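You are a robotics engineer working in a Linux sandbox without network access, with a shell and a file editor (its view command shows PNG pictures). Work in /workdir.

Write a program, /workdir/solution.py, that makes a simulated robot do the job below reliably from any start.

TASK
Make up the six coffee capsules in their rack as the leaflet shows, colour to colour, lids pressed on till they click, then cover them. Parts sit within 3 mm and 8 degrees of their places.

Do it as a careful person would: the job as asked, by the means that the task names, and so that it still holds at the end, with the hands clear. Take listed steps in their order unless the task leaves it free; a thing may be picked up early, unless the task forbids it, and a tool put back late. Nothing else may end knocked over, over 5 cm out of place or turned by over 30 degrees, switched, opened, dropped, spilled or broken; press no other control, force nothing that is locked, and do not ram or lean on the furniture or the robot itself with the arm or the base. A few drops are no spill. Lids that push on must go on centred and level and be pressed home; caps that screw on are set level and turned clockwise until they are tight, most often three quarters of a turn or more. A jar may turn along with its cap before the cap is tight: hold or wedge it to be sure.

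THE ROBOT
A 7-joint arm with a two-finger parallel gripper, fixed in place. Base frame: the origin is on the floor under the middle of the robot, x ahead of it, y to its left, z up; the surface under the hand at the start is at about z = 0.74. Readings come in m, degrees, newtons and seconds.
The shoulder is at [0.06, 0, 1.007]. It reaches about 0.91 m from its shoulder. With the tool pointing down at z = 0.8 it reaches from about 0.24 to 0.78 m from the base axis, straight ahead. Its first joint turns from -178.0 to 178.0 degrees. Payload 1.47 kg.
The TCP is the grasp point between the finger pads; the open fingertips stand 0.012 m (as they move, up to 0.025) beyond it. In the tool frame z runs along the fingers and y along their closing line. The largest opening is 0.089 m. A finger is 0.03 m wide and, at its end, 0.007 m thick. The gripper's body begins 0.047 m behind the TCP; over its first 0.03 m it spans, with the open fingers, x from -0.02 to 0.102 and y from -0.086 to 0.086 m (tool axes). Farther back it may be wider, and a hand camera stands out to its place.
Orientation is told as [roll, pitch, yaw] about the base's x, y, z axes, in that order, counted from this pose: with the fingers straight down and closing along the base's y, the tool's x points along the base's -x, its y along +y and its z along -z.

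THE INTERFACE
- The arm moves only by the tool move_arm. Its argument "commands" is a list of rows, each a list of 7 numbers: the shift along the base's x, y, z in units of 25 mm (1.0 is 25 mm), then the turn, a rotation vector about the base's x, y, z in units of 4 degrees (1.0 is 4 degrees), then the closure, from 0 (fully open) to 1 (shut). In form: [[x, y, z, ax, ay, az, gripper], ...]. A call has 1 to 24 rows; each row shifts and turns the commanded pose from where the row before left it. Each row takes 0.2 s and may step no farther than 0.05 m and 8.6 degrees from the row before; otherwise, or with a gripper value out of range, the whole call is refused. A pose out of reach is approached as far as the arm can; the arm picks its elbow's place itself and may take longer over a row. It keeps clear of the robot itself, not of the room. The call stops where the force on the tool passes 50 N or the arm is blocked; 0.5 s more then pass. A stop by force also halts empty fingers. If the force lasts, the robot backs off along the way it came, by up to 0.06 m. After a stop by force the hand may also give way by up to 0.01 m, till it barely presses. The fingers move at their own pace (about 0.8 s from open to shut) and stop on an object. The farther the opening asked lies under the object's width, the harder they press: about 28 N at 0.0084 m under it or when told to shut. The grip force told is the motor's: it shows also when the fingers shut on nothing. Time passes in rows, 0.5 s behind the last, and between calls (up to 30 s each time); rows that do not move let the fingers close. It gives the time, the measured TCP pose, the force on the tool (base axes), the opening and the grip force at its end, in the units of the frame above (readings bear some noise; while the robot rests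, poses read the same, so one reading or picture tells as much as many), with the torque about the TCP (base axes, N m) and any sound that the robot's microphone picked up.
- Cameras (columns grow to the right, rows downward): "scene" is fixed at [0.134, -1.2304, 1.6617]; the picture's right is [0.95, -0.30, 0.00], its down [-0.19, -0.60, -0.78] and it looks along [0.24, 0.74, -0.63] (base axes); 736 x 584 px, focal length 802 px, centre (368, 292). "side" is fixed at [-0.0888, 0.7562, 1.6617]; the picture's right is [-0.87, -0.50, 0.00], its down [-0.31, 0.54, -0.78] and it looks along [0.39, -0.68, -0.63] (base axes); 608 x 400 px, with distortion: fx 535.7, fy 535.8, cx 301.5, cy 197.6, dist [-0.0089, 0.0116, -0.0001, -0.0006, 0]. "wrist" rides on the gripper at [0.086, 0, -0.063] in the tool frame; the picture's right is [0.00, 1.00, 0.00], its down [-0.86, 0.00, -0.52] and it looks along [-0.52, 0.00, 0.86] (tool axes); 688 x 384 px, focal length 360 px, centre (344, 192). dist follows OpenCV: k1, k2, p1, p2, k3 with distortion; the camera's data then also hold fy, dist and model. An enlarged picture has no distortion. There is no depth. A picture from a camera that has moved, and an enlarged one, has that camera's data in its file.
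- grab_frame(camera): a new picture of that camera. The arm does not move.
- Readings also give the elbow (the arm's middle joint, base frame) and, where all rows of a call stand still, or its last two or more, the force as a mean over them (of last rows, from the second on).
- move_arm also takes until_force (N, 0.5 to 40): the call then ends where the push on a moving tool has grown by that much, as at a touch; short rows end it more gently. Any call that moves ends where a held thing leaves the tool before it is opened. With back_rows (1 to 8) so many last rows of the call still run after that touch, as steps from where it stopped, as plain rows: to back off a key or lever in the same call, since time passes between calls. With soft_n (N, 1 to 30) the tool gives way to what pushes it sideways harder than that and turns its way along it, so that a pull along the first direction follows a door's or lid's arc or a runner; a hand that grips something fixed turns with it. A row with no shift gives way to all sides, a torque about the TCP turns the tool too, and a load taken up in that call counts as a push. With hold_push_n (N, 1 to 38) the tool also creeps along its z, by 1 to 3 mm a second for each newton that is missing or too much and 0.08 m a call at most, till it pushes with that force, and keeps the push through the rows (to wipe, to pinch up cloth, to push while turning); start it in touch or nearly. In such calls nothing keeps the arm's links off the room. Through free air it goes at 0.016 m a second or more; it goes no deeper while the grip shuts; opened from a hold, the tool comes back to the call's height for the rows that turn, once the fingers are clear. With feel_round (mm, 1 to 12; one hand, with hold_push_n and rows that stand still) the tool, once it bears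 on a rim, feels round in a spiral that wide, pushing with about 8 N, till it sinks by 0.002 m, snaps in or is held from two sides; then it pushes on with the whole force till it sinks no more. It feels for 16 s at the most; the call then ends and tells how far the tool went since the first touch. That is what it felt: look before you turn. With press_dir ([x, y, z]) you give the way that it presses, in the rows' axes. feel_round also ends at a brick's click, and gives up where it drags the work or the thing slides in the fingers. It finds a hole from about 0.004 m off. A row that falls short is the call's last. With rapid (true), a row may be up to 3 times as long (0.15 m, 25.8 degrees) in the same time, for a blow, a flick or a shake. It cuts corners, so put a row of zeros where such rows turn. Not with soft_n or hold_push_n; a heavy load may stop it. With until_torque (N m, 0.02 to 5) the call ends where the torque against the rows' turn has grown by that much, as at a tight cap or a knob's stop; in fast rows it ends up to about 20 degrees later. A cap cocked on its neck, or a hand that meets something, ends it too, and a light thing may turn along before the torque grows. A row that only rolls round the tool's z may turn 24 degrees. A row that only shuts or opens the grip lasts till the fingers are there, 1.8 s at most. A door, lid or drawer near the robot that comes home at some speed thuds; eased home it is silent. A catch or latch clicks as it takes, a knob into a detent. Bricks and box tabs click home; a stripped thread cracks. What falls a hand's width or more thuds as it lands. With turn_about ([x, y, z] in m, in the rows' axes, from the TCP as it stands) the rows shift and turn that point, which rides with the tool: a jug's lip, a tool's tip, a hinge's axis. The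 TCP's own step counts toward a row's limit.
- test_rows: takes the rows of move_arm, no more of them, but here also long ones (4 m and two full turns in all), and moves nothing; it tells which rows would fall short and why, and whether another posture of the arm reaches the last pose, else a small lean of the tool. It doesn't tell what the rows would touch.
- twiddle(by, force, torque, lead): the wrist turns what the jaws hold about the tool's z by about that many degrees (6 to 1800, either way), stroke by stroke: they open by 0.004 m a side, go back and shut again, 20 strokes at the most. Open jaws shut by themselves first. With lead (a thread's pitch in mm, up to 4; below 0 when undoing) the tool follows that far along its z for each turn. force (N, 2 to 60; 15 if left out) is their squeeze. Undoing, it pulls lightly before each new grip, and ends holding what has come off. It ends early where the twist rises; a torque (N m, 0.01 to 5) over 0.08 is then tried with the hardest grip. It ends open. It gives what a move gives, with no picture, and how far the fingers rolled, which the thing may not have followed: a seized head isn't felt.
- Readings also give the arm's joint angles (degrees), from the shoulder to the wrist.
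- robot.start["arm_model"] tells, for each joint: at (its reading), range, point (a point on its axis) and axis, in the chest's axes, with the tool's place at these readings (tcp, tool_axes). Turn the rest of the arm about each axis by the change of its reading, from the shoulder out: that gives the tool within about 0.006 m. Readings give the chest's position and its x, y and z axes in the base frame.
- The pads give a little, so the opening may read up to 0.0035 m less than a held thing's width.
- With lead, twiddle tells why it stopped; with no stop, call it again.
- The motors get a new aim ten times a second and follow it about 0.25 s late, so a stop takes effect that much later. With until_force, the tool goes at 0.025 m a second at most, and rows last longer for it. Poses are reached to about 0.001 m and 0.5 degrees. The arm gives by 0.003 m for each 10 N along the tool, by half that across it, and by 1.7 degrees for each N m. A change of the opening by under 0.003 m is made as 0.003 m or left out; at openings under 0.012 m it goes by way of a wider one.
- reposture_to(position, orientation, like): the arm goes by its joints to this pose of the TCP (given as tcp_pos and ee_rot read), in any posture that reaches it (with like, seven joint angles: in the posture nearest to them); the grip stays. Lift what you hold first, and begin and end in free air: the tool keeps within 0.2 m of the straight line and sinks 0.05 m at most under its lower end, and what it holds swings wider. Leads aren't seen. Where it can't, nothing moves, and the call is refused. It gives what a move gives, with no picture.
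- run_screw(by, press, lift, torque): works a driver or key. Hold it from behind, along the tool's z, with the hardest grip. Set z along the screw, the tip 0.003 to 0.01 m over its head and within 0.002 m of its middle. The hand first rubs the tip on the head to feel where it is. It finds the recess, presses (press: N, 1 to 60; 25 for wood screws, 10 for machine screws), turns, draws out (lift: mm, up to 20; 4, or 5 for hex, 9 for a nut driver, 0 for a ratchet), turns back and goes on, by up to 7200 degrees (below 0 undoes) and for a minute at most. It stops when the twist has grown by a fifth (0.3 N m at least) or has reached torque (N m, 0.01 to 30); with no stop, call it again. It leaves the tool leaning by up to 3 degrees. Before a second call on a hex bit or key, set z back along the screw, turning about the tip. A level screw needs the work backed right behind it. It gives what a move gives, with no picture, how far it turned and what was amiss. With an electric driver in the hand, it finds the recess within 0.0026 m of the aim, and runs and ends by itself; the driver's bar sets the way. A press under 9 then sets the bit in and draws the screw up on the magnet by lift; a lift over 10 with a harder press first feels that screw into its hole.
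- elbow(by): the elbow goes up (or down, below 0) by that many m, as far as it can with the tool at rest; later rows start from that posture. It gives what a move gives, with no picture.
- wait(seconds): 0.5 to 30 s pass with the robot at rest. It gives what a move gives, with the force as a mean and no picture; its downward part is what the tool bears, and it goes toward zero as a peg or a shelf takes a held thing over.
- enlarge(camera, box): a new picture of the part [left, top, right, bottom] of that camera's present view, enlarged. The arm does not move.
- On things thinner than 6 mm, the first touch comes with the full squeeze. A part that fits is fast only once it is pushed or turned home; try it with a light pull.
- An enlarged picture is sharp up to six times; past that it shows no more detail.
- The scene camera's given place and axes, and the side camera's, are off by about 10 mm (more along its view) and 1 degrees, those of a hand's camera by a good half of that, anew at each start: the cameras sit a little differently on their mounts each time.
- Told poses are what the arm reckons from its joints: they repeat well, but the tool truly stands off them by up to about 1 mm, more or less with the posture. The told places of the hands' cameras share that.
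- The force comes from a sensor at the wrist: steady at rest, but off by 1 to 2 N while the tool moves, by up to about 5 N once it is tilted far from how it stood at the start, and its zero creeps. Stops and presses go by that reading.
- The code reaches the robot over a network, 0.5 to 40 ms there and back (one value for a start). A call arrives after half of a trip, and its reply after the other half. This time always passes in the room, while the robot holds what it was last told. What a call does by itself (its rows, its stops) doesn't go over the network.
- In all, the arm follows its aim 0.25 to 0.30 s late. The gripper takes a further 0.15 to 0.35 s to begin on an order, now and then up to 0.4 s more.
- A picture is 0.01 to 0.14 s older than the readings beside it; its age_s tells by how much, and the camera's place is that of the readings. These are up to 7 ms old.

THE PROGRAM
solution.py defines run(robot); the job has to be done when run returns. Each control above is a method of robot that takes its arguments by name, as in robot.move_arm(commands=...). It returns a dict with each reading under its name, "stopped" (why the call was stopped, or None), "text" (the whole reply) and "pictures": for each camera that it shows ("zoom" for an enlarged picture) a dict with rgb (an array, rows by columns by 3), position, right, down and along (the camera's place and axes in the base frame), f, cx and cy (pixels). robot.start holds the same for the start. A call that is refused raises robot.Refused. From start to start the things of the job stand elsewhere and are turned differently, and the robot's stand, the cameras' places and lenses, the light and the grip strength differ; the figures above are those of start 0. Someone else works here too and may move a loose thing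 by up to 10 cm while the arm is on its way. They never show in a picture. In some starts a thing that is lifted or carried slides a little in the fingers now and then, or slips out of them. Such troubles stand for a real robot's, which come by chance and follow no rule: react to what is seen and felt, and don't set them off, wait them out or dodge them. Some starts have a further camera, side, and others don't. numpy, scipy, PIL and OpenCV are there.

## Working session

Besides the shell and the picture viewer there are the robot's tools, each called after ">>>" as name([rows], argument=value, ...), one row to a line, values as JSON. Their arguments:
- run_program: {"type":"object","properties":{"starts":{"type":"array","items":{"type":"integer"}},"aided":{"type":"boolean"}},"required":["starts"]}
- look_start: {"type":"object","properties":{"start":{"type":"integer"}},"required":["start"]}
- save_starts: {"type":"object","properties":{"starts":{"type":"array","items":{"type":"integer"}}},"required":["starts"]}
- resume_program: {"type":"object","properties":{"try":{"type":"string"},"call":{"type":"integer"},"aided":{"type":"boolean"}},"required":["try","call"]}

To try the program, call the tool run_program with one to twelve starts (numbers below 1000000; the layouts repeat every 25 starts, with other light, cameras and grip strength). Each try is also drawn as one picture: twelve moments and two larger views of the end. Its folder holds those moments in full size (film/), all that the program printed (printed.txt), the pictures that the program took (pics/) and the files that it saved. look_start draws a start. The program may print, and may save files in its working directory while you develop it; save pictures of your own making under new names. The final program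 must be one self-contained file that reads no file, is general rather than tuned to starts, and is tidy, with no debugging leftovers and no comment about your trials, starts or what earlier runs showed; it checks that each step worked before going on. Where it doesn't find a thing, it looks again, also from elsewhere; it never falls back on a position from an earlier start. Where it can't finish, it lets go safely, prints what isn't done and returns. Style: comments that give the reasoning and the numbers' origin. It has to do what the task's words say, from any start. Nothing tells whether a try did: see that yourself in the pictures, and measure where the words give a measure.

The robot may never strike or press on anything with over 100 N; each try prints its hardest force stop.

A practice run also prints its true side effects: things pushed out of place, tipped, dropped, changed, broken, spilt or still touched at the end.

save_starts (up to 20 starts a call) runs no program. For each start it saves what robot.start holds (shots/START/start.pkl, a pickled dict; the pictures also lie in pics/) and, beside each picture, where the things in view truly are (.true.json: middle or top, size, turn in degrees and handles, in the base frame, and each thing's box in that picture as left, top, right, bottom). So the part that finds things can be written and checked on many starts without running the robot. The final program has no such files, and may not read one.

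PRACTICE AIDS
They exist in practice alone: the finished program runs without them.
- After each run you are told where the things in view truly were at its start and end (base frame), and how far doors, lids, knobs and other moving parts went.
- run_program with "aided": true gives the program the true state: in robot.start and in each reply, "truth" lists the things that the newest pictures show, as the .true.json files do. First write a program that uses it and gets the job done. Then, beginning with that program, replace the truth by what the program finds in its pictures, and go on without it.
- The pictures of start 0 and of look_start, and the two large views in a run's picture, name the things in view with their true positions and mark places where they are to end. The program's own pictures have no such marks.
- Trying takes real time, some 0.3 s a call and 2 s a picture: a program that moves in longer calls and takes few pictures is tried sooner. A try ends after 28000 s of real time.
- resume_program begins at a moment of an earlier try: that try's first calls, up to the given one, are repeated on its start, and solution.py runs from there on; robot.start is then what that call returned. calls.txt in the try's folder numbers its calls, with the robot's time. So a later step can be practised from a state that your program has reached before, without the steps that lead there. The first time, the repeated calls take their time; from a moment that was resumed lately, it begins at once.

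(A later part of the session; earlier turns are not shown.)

```bash
cd /workdir/dev && cat p4_scene.py p5_stray.py p6_arm.py
```

```text
# ---------------------------------------------------------------------------
# What is known of the table
# ---------------------------------------------------------------------------

@dataclass(eq=False)
class Place:
    """Where one part belongs; spot is in the rack's frame."""
    kind: Kind
    colour: str
    spot: np.ndarray
    filled: bool = False
    clicked: bool = False

    @property
    def sort(self):
        return self.kind, self.colour


class Scene:
    def __init__(self, rack, rows):
        self.table = NOMINAL_TABLE
        self.rack, self.rows = rack, rows
        self.leaflet = self.field = None
        self.loose = []                         # the parts that are not in their places yet
        # In the leaflet's order. A row's far hole comes first, so that no part passes over a finished one.
        self.places = [Place(kind, rows[index // 2], HOLES[index])
                       for kind in (CUP, PAD, LID) for index in (1, 3, 5, 0, 2, 4)]
        self.places.append(Place(COVER, "wood", np.zeros(3)))

    # -- The parts -------------------------------------------------------------

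    def open_places(self, sort):
        return [place for place in self.places if place.sort == sort and not place.filled]

    def waiting(self, sort):
        """The loose parts of a kind and colour; if more seem to be there than can be, the surest."""
        parts = sorted((part for part in self.loose if part.sort == sort), key=lambda part: -part.score)
        return parts[:len(self.open_places(sort))]

    def lacks(self, sort):
        return len(self.waiting(sort)) < len(self.open_places(sort))

    def seated(self, place):
        """The part as it would sit in that place."""
        return Part(place.kind, place.colour, self.rack @ Pose.level(*place.spot[:2], place.kind.seat))

    @property
    def placed(self):
        return [self.seated(place) for place in self.places if place.filled]

    def doubt_below(self, place):
        """If a pad or a lid does not fit, what it should rest on may sit badly, and is to be found anew."""
        for other in self.places:
            if (place.kind, other.kind) in ((PAD, CUP), (LID, PAD)) and distance(other.spot, place.spot) < 0.001:
                other.filled = False

    def update(self, view, seen):
        """Take over the standing parts that a picture shows, and forget those that it shows to be gone."""
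        self.loose = [part for part in self.loose if not part.is_gone_from(view)]
        for part in seen:
            rivals = [other for other in self.loose if distance(part.middle, other.middle) < SAME_SPOT]
            # What was examined from three sides, or told from another kind more surely, is known better.
            if all(other.standing and (other.sort == part.sort or other.score < part.score) for other in rivals):
                self.loose = [part] + [other for other in self.loose if other not in rivals]

    def place_of(self, part):
        """The open place in which a part sits, or None."""
        # The task's 3 mm and 8 degrees. A pad is seen less well in its cup, but has no room to sit badly so deep.
        off, tilt = (0.006, 25) if part.kind is PAD else (0.003, 8)
        return next((place for place in self.open_places(part.sort) if part.pose.tilt < tilt
                     and np.linalg.norm(part.middle - self.seated(place).middle) < off), None)

    def admit(self, part):
        """Take over a part that has been examined: it may have come to rest in its place by itself."""
        self.loose = [other for other in self.loose
                      if other.colour != part.colour or np.linalg.norm(other.middle - part.middle) > SAME_SPOT / 2]
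        place = self.place_of(part)
        if place:
            place.filled = True
            return
        part.standing = part.pose.tilt < 8 and abs(part.middle[2] - part.kind.middle[2] - self.table) < 0.003
        if part.standing:
            part.pose = Pose.level(*part.middle[:2], self.table)
        self.loose.append(part)

    # -- The table top ---------------------------------------------------------

    def mark_field(self):
        """Wherever things stand, and between them, there is table."""
        corners = self.rack.out(lattice(BASE_X, (-BASE_HALF_Y, BASE_HALF_Y), [0.0]))
        self.field = ConvexHull(np.vstack([corners, *(part.pose.out(part.hull) for part in self.loose)])[:, :2])

    def within_field(self, points):
        """How far points lie inside the field's border."""
        return -(points[..., :2] @ self.field.equations[:, :2].T + self.field.equations[:, 2]).max(-1)

    def ground(self, cell):
        """Points on the table, over the field and a little beyond."""
        spans = [np.arange(low - 0.1, high + 0.1, cell) for low, high in zip(self.field.min_bound, self.field.max_bound)]
        points = lattice(*spans, [self.table])
        return points[self.within_field(points) > -0.1]

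    def is_in_front(self, point):
        """Whether a part could be there: within reach, and not where the leaflet is."""
        x, y, _ = self.leaflet.into(point) if self.leaflet else (-1, 0, 0)
        return distance(point, SHOULDER) < 0.92 and (x < 0 or abs(y) > LEAFLET_HALF)

    def is_open_table(self, point):
        x, y, _ = self.rack.into(point)
        return self.is_in_front(point) and not (BASE_X[0] < x < BASE_X[1] and abs(y) < BASE_HALF_Y)

    # -- Keeping clear ---------------------------------------------------------

    def gaps(self, points, besides=None):
        """How far each point is from anything but the table top and the part besides."""
        local = self.rack.into(points)
        # The robot's column is some 0.13 thick.
        gaps = [distance(points, SHOULDER) - 0.09,
                from_box(local, (BASE_X[0], -BASE_HALF_Y, -1), (BASE_X[1], BASE_HALF_Y, -HOLE_DEPTH)),
                from_box(local, (-BLOCK_HALF[0], -BLOCK_HALF[1], -1), (*BLOCK_HALF, 0))]
        gaps += [part.gaps(points) for part in self.loose + self.placed if part is not besides]
        if self.leaflet:
            x, y, z = self.leaflet.into(points).T
            sine, cosine = np.sin(LEAFLET_SLOPE), np.cos(LEAFLET_SLOPE)
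            gaps.append(outside(z * cosine - x * sine, np.abs(y) - LEAFLET_HALF, z - LEAFLET_LENGTH * sine) - 0.003)
        return np.min(gaps, axis=0)

    def room(self, stances, shape, besides=None):
        """The least gap of a shape in the tool frame at these stances; below zero if one is out of reach."""
        if not all(stance.reachable for stance in stances):
            return -1.0
        return self.gaps(np.vstack([stance.pose.out(shape) for stance in stances]), besides).min()

    def route(self, start, goal, shape):
        """The corners of a clear way: up, across and down; if need be higher, or nearer the robot."""
        def room_between(here, there):
            return self.room([here, *here.way_to(there, 0.015)], shape)

        hang = max(end.point[2] - end.pose.out(shape)[:, 2].min() for end in (start, goal))
        lowest = max(start.point[2], goal.point[2], self.table + TRAVEL_HEIGHT + hang)
        inner = min(start.polar[1], goal.polar[1])
        # No leg needs more room than the end that it touches has.
        ends = [min(self.gaps(end.pose.out(shape)).min(), 0.015) - 0.002 for end in (start, goal)]
        for rise in (0.0, 0.04, 0.1, 0.2):
            for widest in (np.inf, inner, max(inner - 0.1, 0.3)):
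                corners = [Stance.from_polar(bearing, min(radius, widest), lowest + rise, swing, lean)
                           for bearing, radius, _, swing, lean in (start.polar, goal.polar)] + [goal]
                legs = [leg for leg in zip([start] + corners, corners, (ends[0], max(min(ends), 0.0), ends[1]))
                        if not leg[0].is_near(leg[1])]
                if all(room_between(here, there) >= needed for here, there, needed in legs):
                    return [there for _, there, _ in legs]
        raise Trouble("there is no clear way")

    def track(self, start, goal, part):
        """Stances from start to goal that carry a part over bare table as far as can be.

        What falls on the table stays upright. What falls on other things tips
        over, and in a wrong cup or off the table it is lost.
        """
        cell = 0.012
        ground = self.ground(cell)
        risk = 0.15 + ramp(self.gaps(ground) - part.kind.radius, 0.02, 0.0)
        risk += 3 * ramp(self.within_field(ground), 0.02, -0.02)
        risk += 3 * ramp(distance(ground, SHOULDER), *np.add(max(start.polar[1], goal.polar[1], 0.66), (0.0, 0.02)))
        for place in self.places:
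            if place.kind is part.kind and place not in self.open_places(part.sort):
                risk += 3 * ramp(distance(ground, self.rack.out(place.spot)), 0.04, 0.02)

        one, other = cKDTree(ground).query_pairs(2.3 * cell, output_type="ndarray").T
        costs = distance(ground[one], ground[other]) * (risk[one] + risk[other])
        first, last = (distance(ground, end.point).argmin() for end in (start, goal))
        _, nexts = dijkstra(coo_matrix((costs, (one, other)), shape=[len(ground)] * 2).tocsr(),
                            directed=False, indices=last, return_predecessors=True)
        nodes = [first]
        while nexts[nodes[-1]] >= 0:
            nodes.append(nexts[nodes[-1]])

        path = np.vstack([start.point, gaussian_filter1d(ground[nodes], 0.7, axis=0, mode="nearest")[1:-1], goal.point])
        gone = np.append(0, np.cumsum(distance(path[1:], path[:-1]) + 1e-9))
        stances = []
        for share in np.linspace(0, 1, int(gone[-1] / 0.027) + 2)[1:]:
            _, _, z, swing, lean = start.polar + (goal.polar - start.polar) * share
            point = np.array([*(np.interp(share * gone[-1], gone, path[:, k]) for k in (0, 1)), z])
            stances.append(Stance(point, azimuth(point) + swing, lean))
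        return stances
# ---------------------------------------------------------------------------
# Parts in any pose: pictures are compared with what the scene should look like
# ---------------------------------------------------------------------------

def allowing(*shades):
    return np.isin(SHADES, shades).astype(np.float32)


def surfaces(part):
    """For each of a part's solids, the shades that it may show."""
    shades = {"paint": [part.colour], "hollow": [part.colour, "dark"], "paper": ["pale"], "foil": ["pale", "dark"]}
    return np.array([allowing(*shades[surface]) for *_, surface in part.kind.solids])


def cast(part, eyes, rays, grown=0.0):
    """How far along each ray a part is met (infinite for a miss), and which of its solids."""
    (x, y, z), (dx, dy, dz) = part.pose.into(eyes).T, (rays @ part.pose.axes + 1e-9).T
    steep = dx * dx + dy * dy
    nearest = -(x * dx + y * dy) / steep
    passing = (x + nearest * dx) ** 2 + (y + nearest * dy) ** 2
    depths = []
    for radius, low, high, _ in part.kind.solids:
        chord = np.sqrt(np.maximum((radius + grown) ** 2 - passing, 0) / steep)
        ends = (low - grown - z) / dz, (high + grown - z) / dz
        enters, leaves = np.maximum(nearest - chord, np.minimum(*ends)), np.minimum(nearest + chord, np.maximum(*ends))
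        depths.append(np.where(enters < leaves, enters, np.inf))
    solid = np.argmin(depths, axis=0)
    # A ray goes on into a cup's mouth, far enough to meet a pad in it.
    hollow = np.array([surface == "hollow" for *_, surface in part.kind.solids])
    return np.min(depths, axis=0) + 0.008 * hollow[solid], solid


def backdrop(scene, eyes, rays):
    """What the known things put at the end of each ray: how far it is, and the shades that it may show."""
    eye, ray = scene.rack.into(eyes), rays @ scene.rack.axes
    depth = eye[:, 2] / np.maximum(-ray[:, 2], 1e-6)
    top, base = (eye + ray * (depth * (1 + below / eye[:, 2]))[:, None] for below in (0.0, HOLE_DEPTH))
    from_hole = distance(top[:, None], HOLES).min(1)
    on_block = (np.abs(top[:, :2]) < BLOCK_HALF).all(1)
    on_label = ~on_block & (BASE_X[0] < base[:, 0]) & (base[:, 0] < -BLOCK_HALF[0]) & (np.abs(base[:, 1]) < BASE_HALF_Y)
    printed = on_label | (on_block & (from_hole > HOLE_RADIUS) & (from_hole < RING_RADIUS + 0.001))
    row = np.abs(np.where(on_label, base[:, 1], top[:, 1])[:, None] - HOLES[::2, 1]).argmin(1)
    shades = allowing("pale", "dark") + printed[:, None] * np.array([allowing(colour) for colour in scene.rows])[row]
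    depth[~on_block | (from_hole < HOLE_RADIUS)] = np.inf
    for part in scene.placed + [part for part in scene.loose if part in scene.waiting(part.sort)]:
        met, solid = cast(part, eyes, rays)
        nearer = met < depth
        depth[nearer], shades[nearer] = met[nearer], surfaces(part)[solid[nearer]]
    return depth, shades


def unexplained(view, scene, sort):
    """A map of where a picture shows the shades of such a part, and nothing known accounts for them."""
    columns, rows = (np.arange(1.0, size, 2) for size in view.size)
    pixels = lattice(rows, columns)[:, ::-1]
    _, shades = backdrop(scene, np.tile(view.camera.origin, (len(pixels), 1)), view.rays(pixels))
    kind, colour = sort
    surplus = np.zeros(view.rgb.shape[:2], np.float32)
    # Against a cup or a ring of its own colour, only a pad's paper or a lid's foil stands out.
    for shade in [colour, "pale"] if kind in (PAD, LID) else [colour]:
        known = np.maximum(shades[:, SHADES.index(shade)], pixels[:, 1] > view.finger_row).reshape(len(rows), -1)
        surplus += view.maps[shade] * (1 - cv2.resize(cv2.dilate(known, np.ones((3, 3))), tuple(view.size.tolist())))
    return cv2.morphologyEx(surplus, cv2.MORPH_OPEN, np.ones((3, 3)))


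class Evidence:
    """The rays of some pictures that pass a point: what each shows, and what the scene has it show."""

    def __init__(self, views, scene, around):
        eyes, rays, seen = [], [], []
        offsets = lattice(*[np.arange(-0.036, 0.036, 0.0012)] * 2)
        offsets = offsets[np.hypot(*offsets.T) < 0.036]
        for view in views:
            pixels = view.project(around) + offsets * view.pixels_per_metre(around)
            pixels = pixels[view.contains(pixels) & (pixels[:, 1] < view.finger_row)]
            eyes.append(np.tile(view.camera.origin, (len(pixels), 1)))
            rays.append(view.rays(pixels))
            seen.append(np.column_stack([view.sample(view.maps[shade], pixels) for shade in SHADES]))
        self.eyes, self.rays, self.seen = np.vstack(eyes), np.vstack(rays), np.vstack(seen)
        self.depth, self.expected = backdrop(scene, self.eyes, self.rays)

    def changes(self, part):
        """The rays that a part would take over, and how their shades would change."""
        met, solid = cast(part, self.eyes, self.rays)
        taken = met < self.depth
        return taken, surfaces(part)[solid[taken]] - self.expected[taken]

    def gain(self, part):
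        """By how many rays the pictures agree better with the part there."""
        taken, change = self.changes(part)
        return float((self.seen[taken] * change).sum())

    def score(self, part):
        """That gain as a share of what it could be, less for more of the part's colour just round it."""
        taken, change = self.changes(part)
        around = np.isfinite(cast(part, self.eyes, self.rays, grown=0.004)[0]) & ~taken
        surplus = (self.seen * (1 - self.expected))[around] @ allowing(part.colour)
        telling = change.clip(0) @ allowing(part.colour, "pale")
        return min((self.gain(part) - surplus.sum()) / max(telling.sum(), 100), 1.0)


def seen_seated(view, scene, place):
    """The part in that place, scored by how well it would agree with a picture: about -1 if it is not there."""
    part = scene.seated(place)
    return replace(part, score=Evidence([view], scene, part.middle).score(part))


def mouth_shows(views, pose):
    """Above zero if a cup in this pose looks open at its top, below zero if at its foot.

    Light and shade vary across the open end, and hardly at all across the closed one.
    """
    face = np.vstack([circle(count) * radius for count, radius in ((6, 0.004), (12, 0.008), (20, 0.012))])
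    verdict = 0.0
    for view in views:
        sight = pose.into(view.camera.origin) - CUP.middle
        facing = sight[2] / np.linalg.norm(sight)
        light = np.log(view.read(view.rgb, pose.out(face + UP * CUP.body[int(facing > 0)])).max(1) + 5)
        if abs(facing) > 0.2:
            verdict += facing * (min(np.ptp(np.percentile(light, (10, 90))), 0.8) - 0.4)
    return verdict


def find_stray(views, scene, sort, around):
    """The pose in which a part of that sort best explains the pictures near a point, and how well."""
    kind, colour = sort
    # Its middle is about where the unexplained colour of all pictures comes together.
    steps = np.arange(-0.03, 0.031, 0.003)
    points = lattice(around[0] + steps, around[1] + steps, scene.table + np.arange(0.005, 0.08, 0.003))
    heat = sum(view.read(cv2.GaussianBlur(unexplained(view, scene, sort), (0, 0),
                                          0.6 * kind.radius * view.pixels_per_metre(around)), points) for view in views)
    middle = points[np.argmax(heat - np.linalg.norm(points - around, axis=1))]
    evidence = Evidence(views, scene, middle)

    def placed(centre):
        return Part(kind, colour, centre @ Pose.level(*-kind.middle), standing=False)

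    def climb(centre, strides):
        """Step along and about its axes as long as that gains; a radian is about as much as its radius."""
        best = evidence.gain(placed(centre))
        for stride in strides:
            moves = np.vstack([sign * np.diag([1, 1, 1, 1 / kind.radius, 1 / kind.radius, 0])[:5] for sign in (1, -1)])
            while True:
                gain, moved = max(((evidence.gain(placed(moved)), moved) for moved in map(centre.nudged, moves * stride)),
                                  key=lambda trial: trial[0])
                if gain <= best:
                    break
                best, centre = gain, moved
        return best, centre

    tilts = [(0, 0), (180, 0)] + [(tilt, way) for tilt in (45, 90, 135) for way in range(0, 360, 60)]
    rough = [climb(Pose(middle, turn("z", way) @ turn("y", tilt)), [0.003]) for tilt, way in tilts]
    rough.sort(key=lambda found: -found[0])
    _, centre = max((climb(centre, [0.002, 0.001, 0.0005]) for _, centre in rough[:4]), key=lambda found: found[0])

    # A pad is the same at both ends; a cup's outline is. The knob is too small to show the cover's tilt.
    if (kind is PAD and centre.tilt > 90) or (kind is CUP and mouth_shows(views, placed(centre).pose) < 0):
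        centre = Pose(centre.origin, centre.axes @ turn("x", 180))
    part = placed(Pose.level(*centre.origin) if kind is COVER else centre)
    part.score = evidence.score(part)
    return part
# ---------------------------------------------------------------------------
# The arm
# ---------------------------------------------------------------------------

class Arm:
    """Moves by stances, and keeps track of the pose last commanded."""

    def __init__(self, robot):
        self.robot = robot
        self.reading = robot.start
        self.aim = self.tool
        self.opening = WIDEST
        self.heard_click = False

    @property
    def tool(self):
        angles = Rotation.from_euler("xyz", self.reading["ee_rot"], degrees=True)
        return Pose(np.array(self.reading["tcp_pos"], float), angles.as_matrix() @ FINGERS_DOWN)

    @property
    def stance(self):
        return Stance.of(self.aim)

    @property
    def gap(self):
        return self.reading["finger_gap"]

    @property
    def force(self):
        return np.array(self.reading["wrist_force"], float)

    @property
    def torque(self):
        return np.array(self.reading["ft_torque"], float)

    def call(self, control, **arguments):
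        try:
            reply = getattr(self.robot, control)(**arguments)
        except self.robot.Refused as refusal:
            raise Trouble(f"{control} was refused ({refusal})") from None
        note_call(control, reply, arguments)  #DBG
        sounds = [line for line in reply["text"].splitlines() if line.startswith("heard")]
        self.heard_click |= any("snap" in sound or "click" in sound for sound in sounds)
        return reply

    def picture(self):
        return self.call("grab_frame", camera="wrist")["pictures"]["wrist"]

    def follow(self, stances, **options):
        """Run one row for each stance. Tells whether all of them ran."""
        closure = float(np.clip(1 - self.opening / WIDEST, 0, 1))
        for first in range(0, len(stances), 24):
            rows, aim = [], self.aim
            for stance in stances[first:first + 24]:
                twist = Rotation.from_matrix(stance.pose.axes @ aim.axes.T).as_rotvec(degrees=True)
                rows.append([*np.round([*(stance.point - aim.origin) / 0.025, *twist / 4], 5).tolist(), closure])
                aim = stance.pose
            self.reading = self.call("move_arm", commands=rows, **options)
            self.aim = self.tool if self.reading["stopped"] else aim
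            if self.reading["stopped"]:
                return False
        return True

    def go(self, *goals, stride=0.04):
        """Through free air."""
        if not self.follow([step for here, there in zip((self.stance, *goals), goals)
                            for step in here.way_to(there, stride)]):
            raise Trouble(f"the arm stopped on its way ({self.reading['stopped']})")
        # Poses are reached to about 1 mm, which is averaged out. More is what a push has left in the commanded pose.
        miss = self.aim.inverse() @ self.tool
        apart = np.linalg.norm(miss.origin)
        change = np.concatenate([miss.origin, Rotation.from_matrix(miss.axes).as_rotvec()])
        self.aim = self.aim.nudged(change * (0.25 if apart < 0.0015 else 1.0))
        if apart > 0.008:
            raise Trouble("the arm fell short")

    def feel(self, goal, force, stride):
        """Toward a stance until something pushes back that hard. Tells whether it did."""
        return not self.follow(self.stance.way_to(goal, stride), until_force=force)

    def ease_down(self, force):
        """Bear down for 2.4 s while giving way sideways, so that a chamfer can guide the load."""
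        self.follow([self.stance] * 12, hold_push_n=force, soft_n=1, press_dir=[0, 0, -1])
        self.aim = self.tool

    def grip(self, opening):
        self.opening = opening
        self.follow([self.stance])

    def unwind(self, stance):
        """Go there by the joints, ending with the elbow upright over the shoulder."""
        bearing, _, _, swing, _ = stance.polar
        angles = Rotation.from_matrix(stance.pose.axes @ FINGERS_DOWN).as_euler("xyz", degrees=True)
        self.reading = self.call("reposture_to", position=stance.point.tolist(), orientation=angles.tolist(),
                                 like=[bearing, -5, 0, 100, 0, 75, 180 - swing])
        self.aim = self.tool
```

```bash
cd /workdir/dev && sed -n 1,320p p7_job.py
```

```text
# ---------------------------------------------------------------------------
# The job
# ---------------------------------------------------------------------------

SURVEY_HEIGHT = 0.38            # above the table; the leaflet is 0.27 tall
LOOK_BACK = 0.08                # from so far behind a grasp, the thing shows clear of the fingers
SWINGS = range(40, 321, 10)
PLAIN, FAINT = 0.45, 0.15       # scores that a part in the open reaches, and one half hidden in the rack
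SETBACKS = 10                   # so many troubles in a row end the job


class Job:
    def __init__(self, robot):
        self.arm = Arm(robot)
        self.scene = None
        self.mount, self.tint = np.zeros(6), BEIGE
        self.load = None        # the part in the hand, with its pose in the tool frame
        self.last_seen = None   # where a part was when it last went out of sight
        self.lost = set()       # the sorts of part that a search did not turn up
        self.setbacks = 0

    # -- Moving and looking ----------------------------------------------------

    def shape(self):
        """Points on the hand and its load, in the tool frame."""
        if self.load is None:
            return hand_points(self.arm.opening)
        return np.vstack([hand_points(self.load.kind.width), self.load.pose.out(self.load.hull)])

    def travel(self, goal):
        for corner in self.scene.route(self.arm.stance, goal, self.shape()):
            self.arm.go(corner, stride=0.03 if self.load else 0.045)
            self.check_hold()

    def carry(self, goal):
        """Travel with a load, by the way on which a slip does least harm if that way is clear."""
        if self.load.kind is not COVER:
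            track = self.scene.track(self.arm.stance, goal, self.load)
            note(f"track {len(track)} room {self.scene.room(track, self.shape()):.3f}")  #DBG
            if self.scene.room(track, self.shape()) > 0.005:
                self.arm.go(*track)
                self.check_hold()
                return
        self.travel(goal)

    def is_holding(self):
        # Empty fingers shut by 4 mm at least; full ones read within 1 mm of the part's width.
        return self.load is not None and abs(self.arm.gap - self.load.kind.width) < 0.0025

    def check_hold(self):
        if self.load and not self.is_holding():
            raise Trouble(f"the {self.load} has left the fingers")

    def choose(self, options, opening, besides=None, approach=True):
        """Of the options (cost, stance), the cheapest once tight room and a turned wrist are paid for; or None.

        With approach, the way in along the fingers and the way out upward have to be free too.
        """
        shape, best = hand_points(opening), (np.inf, None)
        # After a setback, a little chance makes the next attempt differ from the last.
        chance = np.random.default_rng(self.setbacks).random(len(options)) * 2 * max(self.setbacks - 1, 0)
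        costs = [cost + abs(stance.polar[3] - 180) / 100 for cost, stance in options] + chance
        for index in np.argsort(costs):
            stance = options[index][1]
            if costs[index] >= best[0]:
                break
            if not stance.reachable or stance.pose.out(shape)[:, 2].min() < self.scene.table:
                continue
            way = [*(stance.backed(LOOK_BACK * share) for share in (0.15, 0.3, 0.6, 1.0)),
                   stance.shifted(UP * TRAVEL_HEIGHT)] if approach else []
            room = self.scene.room([stance, *way], shape, besides)
            cost = costs[index] + 1500 * max(0.011 - room, 0)
            if room > 0.0005 and cost < best[0]:
                best = (cost, stance)
                self.room = room  #DBG
        note(f"   stance {best[1] and best[1].polar.round(3).tolist()} cost {best[0]:.1f} room {getattr(self, 'room', 0):.3f}")  #DBG
        return best[1]

    def look(self):
        fingertip = self.arm.tool.out([0.015, 0, finger_reach(self.arm.gap)])
        view = View(self.arm.picture(), self.mount, self.tint, fingertip)
        note_view(self)  #DBG
        return view

    def looks_at(self, point, away, swings):
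        """Pictures of a point from that far off, from as near each of the swings as there is room for."""
        # The middle of the picture's clear part is 22 degrees back from the camera at (0.086, 0, -0.063).
        target = np.array([0.086 - 0.4 * (away + 0.063), 0.0, away])
        stances = [Stance(point, azimuth(point) + swing, lean) for swing in SWINGS[::2] for lean in (0, 15, 30, 45)]
        stances = [stance.shifted(-stance.pose.axes @ target) for stance in stances]
        for swing in swings:
            options = [(abs(stance.polar[3] - swing) / 10 + stance.lean / 10, stance) for stance in stances]
            stance = self.choose(options, self.arm.opening, approach=False)
            if stance:
                self.travel(stance)
                yield self.look()

    def sweep(self, swing):
        """Pictures of the whole table, from high up."""
        bearing, radius = Stance(self.scene.rack.origin, 0).polar[:2]
        # The camera looks sideways, about 10 degrees of bearing ahead of the hand.
        bearings = np.clip(bearing + np.arange(-54, 55, 18) + (-6 if swing < 180 else 16), -130, 130)
        if self.arm.stance.polar[0] > bearings.mean():
            bearings = bearings[::-1]
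        for each in bearings:
            self.travel(Stance.from_polar(each, np.clip(radius, 0.42, 0.55), self.scene.table + SURVEY_HEIGHT, swing))
            yield self.look()

    def take_note(self, view):
        """Bring the scene up to date with a picture. Gives the standing parts in it."""
        scene = self.scene
        seen = find_parts(view, scene.table, lambda point: scene.is_open_table(point) and view.shows(point, 0.016))
        cover = find_cover(view, scene.table)
        if cover and scene.is_open_table(cover.middle) and view.shows(cover.middle, COVER.radius):
            seen.append(cover)
        for part in seen:
            # The steeper the view, the surer one kind is told from another.
            part.score -= 0.5 * max(distance(part.middle, view.camera.origin) - 0.1, 0)
        scene.update(view, seen)
        return seen

    # -- Getting to know the table ---------------------------------------------

    def locate_rack(self):
        """Look down from high up, at ever wider bearings, until all six rings show."""
        arm = self.arm
        bearing, height = arm.stance.polar[0], NOMINAL_TABLE + SURVEY_HEIGHT
        arm.go(arm.stance.shifted(UP * (height - arm.stance.point[2])))
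        arm.unwind(Stance.from_polar(bearing, 0.45, height, 90))
        for swing, offsets in ((90, (0, -25, -50, 25, 50, -75)), (270, (-40, -15, 10, 35, 60, 85))):
            for offset in offsets:
                arm.go(Stance.from_polar(np.clip(bearing + offset, -120, 120), 0.45, height, swing))
                picture = arm.picture()
                view = View(picture, self.mount, table_tint(picture))
                score, rack, rows = find_rack(view, NOMINAL_TABLE + BLOCK_TOP, list(permutations(COLOURS)))
                note(f"rack score {score:.2f}")  #DBG
                # Four rings of a rack that is taken one row off would score 2/3.
                if score > 0.75:
                    return Scene(rack, rows)
        raise Trouble("the rack is nowhere to be seen")

    def feel_rack(self, scene):
        """The height of the rack's top, by a touch of the shut fingers."""
        arm = self.arm
        # Between four holes the top is flat; the camera stays on the side away from the leaflet.
        bearing, radius = Stance(scene.rack.out([0, 0.033, 0]), 0).polar[:2]
        arm.opening = 0.0
        arm.go(Stance.from_polar(bearing, radius, arm.stance.point[2], 90))
        arm.go(Stance.from_polar(bearing, radius, NOMINAL_TABLE + BLOCK_TOP + finger_reach(0) + 0.025, 90))
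        # Rigid on rigid: 10 mm a second to find it, then half of that to measure.
        if not arm.feel(arm.stance.shifted(-UP * 0.048), 3, 0.002):
            raise Trouble("the rack's top was not felt")
        arm.go(arm.stance.shifted(UP * 0.003))
        arm.feel(arm.stance.shifted(-UP * 0.006), 3, 0.001)
        top = arm.tool.origin[2] - finger_reach(0)
        arm.go(arm.stance.shifted(UP * 0.1))
        return top

    def survey(self):
        """Find the rack, calibrate the camera on it, and note everything else."""
        arm, scene = self.arm, self.locate_rack()
        top = self.feel_rack(scene)
        arm.opening = WIDEST
        bearing, radius = Stance(scene.rack.origin, 0).polar[:2]
        pictures = []
        # Turning the hand shows the camera's offset; shifting it shows its turn about the tool.
        for swing, height, aside in ((90, 0.14, 0.05), (70, 0.18, -0.05), (130, 0.2, 0.0), (180, 0.15, 0.06),
                                     (180, 0.17, -0.06), (230, 0.2, 0.0), (270, 0.14, 0.05), (290, 0.18, -0.05)):
            stance = Stance.from_polar(bearing, min(radius, 0.62) - 0.01, top + height, swing)
            arm.go(stance.shifted(stance.pose.axes[:, 1] * aside))
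            pictures.append(arm.picture())
        self.tint = np.median([table_tint(picture) for picture in pictures], axis=0)
        found = calibrate(pictures, self.tint, top, scene.rows)
        if found is None:
            raise Trouble("the pictures of the rack do not agree")
        self.mount, scene.rack = found
        scene.table = top - BLOCK_TOP
        note(f"cal {CAL[-1]} top {top:.4f} rack {scene.rack.origin.round(4)} {scene.rack.yaw:.2f} mount {(self.mount * 1e3).round(1)} tint {self.tint}")  #DBG

        self.scene, views = scene, []
        for swing in (90, 270):
            views += self.sweep(swing)
            scene.leaflet = find_leaflet(views, scene.table, scene.rack.origin)
            if scene.leaflet:
                break
        for view in views:
            self.take_note(view)
        scene.mark_field()
        note(f"survey leaflet {CAL[-1]:.2f} {len(scene.loose)} " + ", ".join(f"{p} {p.score:.2f}" for p in scene.loose))  #DBG

    def track_rack(self, view):
        """Refit the rack where it is believed to be; that takes out the arm's own error of a millimetre."""
        scene = self.scene
        outlines = ring_outlines(scene.rows, bool(scene.placed))
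        pose, share = fit_pose([view], scene.rack, outlines, (0.003, 0.003, 0, 0, 0, 0.01), (0.004, 0.002, 0.001))
        note(f"rack {share:.2f} {((pose.origin - scene.rack.origin) * 1e3).round(1)} {pose.yaw - scene.rack.yaw:.2f}")  #DBG
        if share > 0.3:
            scene.rack = pose
        return share > 0.3

    def check_rack(self):
        """See that the rack is still where it was, or else find it anew."""
        scene = self.scene
        for view in self.looks_at(scene.rack.origin, 0.22, (180, 90, 270)):
            if self.track_rack(view):
                return
            score, rack, _ = find_rack(view, scene.table + BLOCK_TOP, [scene.rows], bool(scene.placed))
            if score > 0.6:
                scene.rack = rack
                return
        raise Trouble("the rack is no longer to be seen")

    # -- Finding a part again --------------------------------------------------

    def examine(self, sort, point):
        """Look closely from three sides for such a part, however it lies. Gives it, or None."""
        views = list(self.looks_at(point, 0.11, (90, 180, 270) if self.arm.stance.polar[3] < 180 else (270, 180, 90)))
        part = find_stray(views, self.scene, sort, point) if views else None
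        note_stray(self, part, views)  #DBG
        if part is None or part.score < (FAINT if self.scene.place_of(part) else PLAIN):
            return None
        self.scene.admit(part)
        return part

    def hints(self, view, sort):
        """Where a picture suggests that such a part may be, the likeliest first."""
        scene = self.scene
        # A part lies about 2 cm above the table, on average over what it may have fallen on.
        level = scene.table + 0.02 + sort[0].body[0]
        spots = [view.on_plane(centre, level)
                 for centre in patches(view, unexplained(view, scene, sort), level, 4e-5, 3e-3)]
        hints = [find_stray([view], scene, sort, spot) for spot in spots
                 if scene.is_in_front(spot) and scene.within_field(spot) > -0.2]
        hints += [seen_seated(view, scene, place) for place in scene.open_places(sort)
                  if view.shows(scene.seated(place).middle, sort[0].radius)]
        note("hints " + ", ".join(f"{h.score:.2f} {(scene.rack.into(h.middle) * 1e3).round()}" for h in hints))  #DBG
        return [hint.middle for hint in sorted(hints, key=lambda hint: -hint.score) if hint.score > FAINT]

    def search(self, sort):
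        """Look for a missing part: where one was last seen, from higher up, at the rack, all over the table."""
        scene, near, examined = self.scene, self.last_seen, []
        self.last_seen = None
        nearby = [] if near is None else [self.looks_at(near, 0.17, [180]), self.looks_at(near, 0.27, [90, 270])]
        for view in chain(*nearby, self.looks_at(scene.rack.origin, 0.2, [180]), self.sweep(270), self.sweep(90)):
            self.take_note(view)
            for hint in self.hints(view, sort)[:3] if scene.lacks(sort) else []:
                if scene.lacks(sort) and all(distance(hint, other) > 0.015 for other in examined):
                    examined.append(hint)
                    self.examine(sort, hint)
            if not scene.lacks(sort):
                self.lost.discard(sort)
                return
        self.lost.add(sort)
        raise Trouble(f"a {Part(*sort, None)} is nowhere to be seen")

    def confirm(self, part):
        """Look at a standing part from close by. Gives it as it is now."""
        scene, view = self.scene, self.look()
        alike = [other for other in self.take_note(view) if other.sort == part.sort and other in scene.loose]
        found = min(alike, key=lambda other: distance(other.middle, part.middle), default=None)
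        note(f"saw {found} {found and (round(found.score, 2), found.middle.round(4))} mouth {found and round(mouth_shows([view], found.pose), 2)}")  #DBG
        if found and found.score > 0.7 and (found.kind is not CUP or mouth_shows([view], found.pose) > 0):
            return found
        doubted = found or part
        scene.loose = [other for other in scene.loose if other is not doubted]
        self.last_seen = doubted.middle
        found = None if doubted.is_gone_from(view) else self.examine(part.sort, doubted.middle)
        if found not in scene.loose:
            raise Trouble(f"the {part} is no longer where it was")
        return found

    # -- Picking up ------------------------------------------------------------

    def plan_grasp(self, part):
        """The best stance and opening to take a part with; None if the hand finds no room."""
        yaws = azimuth(part.middle) + np.array(SWINGS)
        if part.standing:
            # Out of reach or room it is taken with a lean, and then has to be put down and taken again: the 10.
            options = [(abs(aside) * 500, pinch(part, yaw, 0, aside)) for yaw in yaws for aside in (0, -0.006, 0.006)]
            options += [(10 + lean / 5, pinch(part, yaw, lean, 0))
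                        for yaw in np.arange(yaws[0], yaws[-1], 2.5) for lean in range(12, 61, 8)]
        else:
            # The fingers close on its flanks, across its axis. It is righted by what is left of the leans.
            if 12 < part.pose.tilt < 168:
                yaws = heading(part.pose.axes[:, 2]) + np.array([-6, 0, 6, 174, 180, 186])
            stances = [(overlap, aside, clasp(part, yaw, lean, aside, overlap)) for yaw in yaws for lean in LEANS[:-1]
                       for aside in (0, -0.006, 0.006) for overlap in (0.011, 0.008, 0.005)]
            options = [(max(tilt_left(part.kind, stance.pose.inverse() @ part.pose) - 30, 0) / 2 + abs(stance.lean) / 10
                        + abs(aside) * 500 + (0.011 - overlap) * 2000, stance) for overlap, aside, stance in stances]
        for opening in part.kind.width + np.array([0.012, 0.006]):
            stance = self.choose(options, opening, part)
            if stance:
                return stance, opening
        return None

    def take(self, part):
        """Pick a part up; or, if it is hemmed in, one of its neighbours."""
        arm, scene = self.arm, self.scene
        neighbours = sorted(scene.loose, key=lambda other: distance(other.middle, part.middle))
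        for each in [other for other in neighbours if other.gaps(part.middle[None])[0] < 0.05]:
            plan = self.plan_grasp(each)
            if plan:
                break
        else:
            raise Trouble(f"the hand finds no room at the {part}")
        grasp, arm.opening = plan
        self.travel(grasp.backed(LOOK_BACK))
        if each.standing:
            each = self.confirm(each)
            plan = self.plan_grasp(each)
            if plan is None:
                raise Trouble(f"the hand finds no room at the {each}")
            grasp, arm.opening = plan
            if not arm.stance.is_near(grasp.backed(LOOK_BACK), 0.012, 20):
                self.travel(grasp.backed(LOOK_BACK))
        self.pick(each, grasp)

    def pick(self, part, grasp):
        """From behind the grasp: go in by feel, grip and lift."""
        arm, opening = self.arm, self.arm.opening
```

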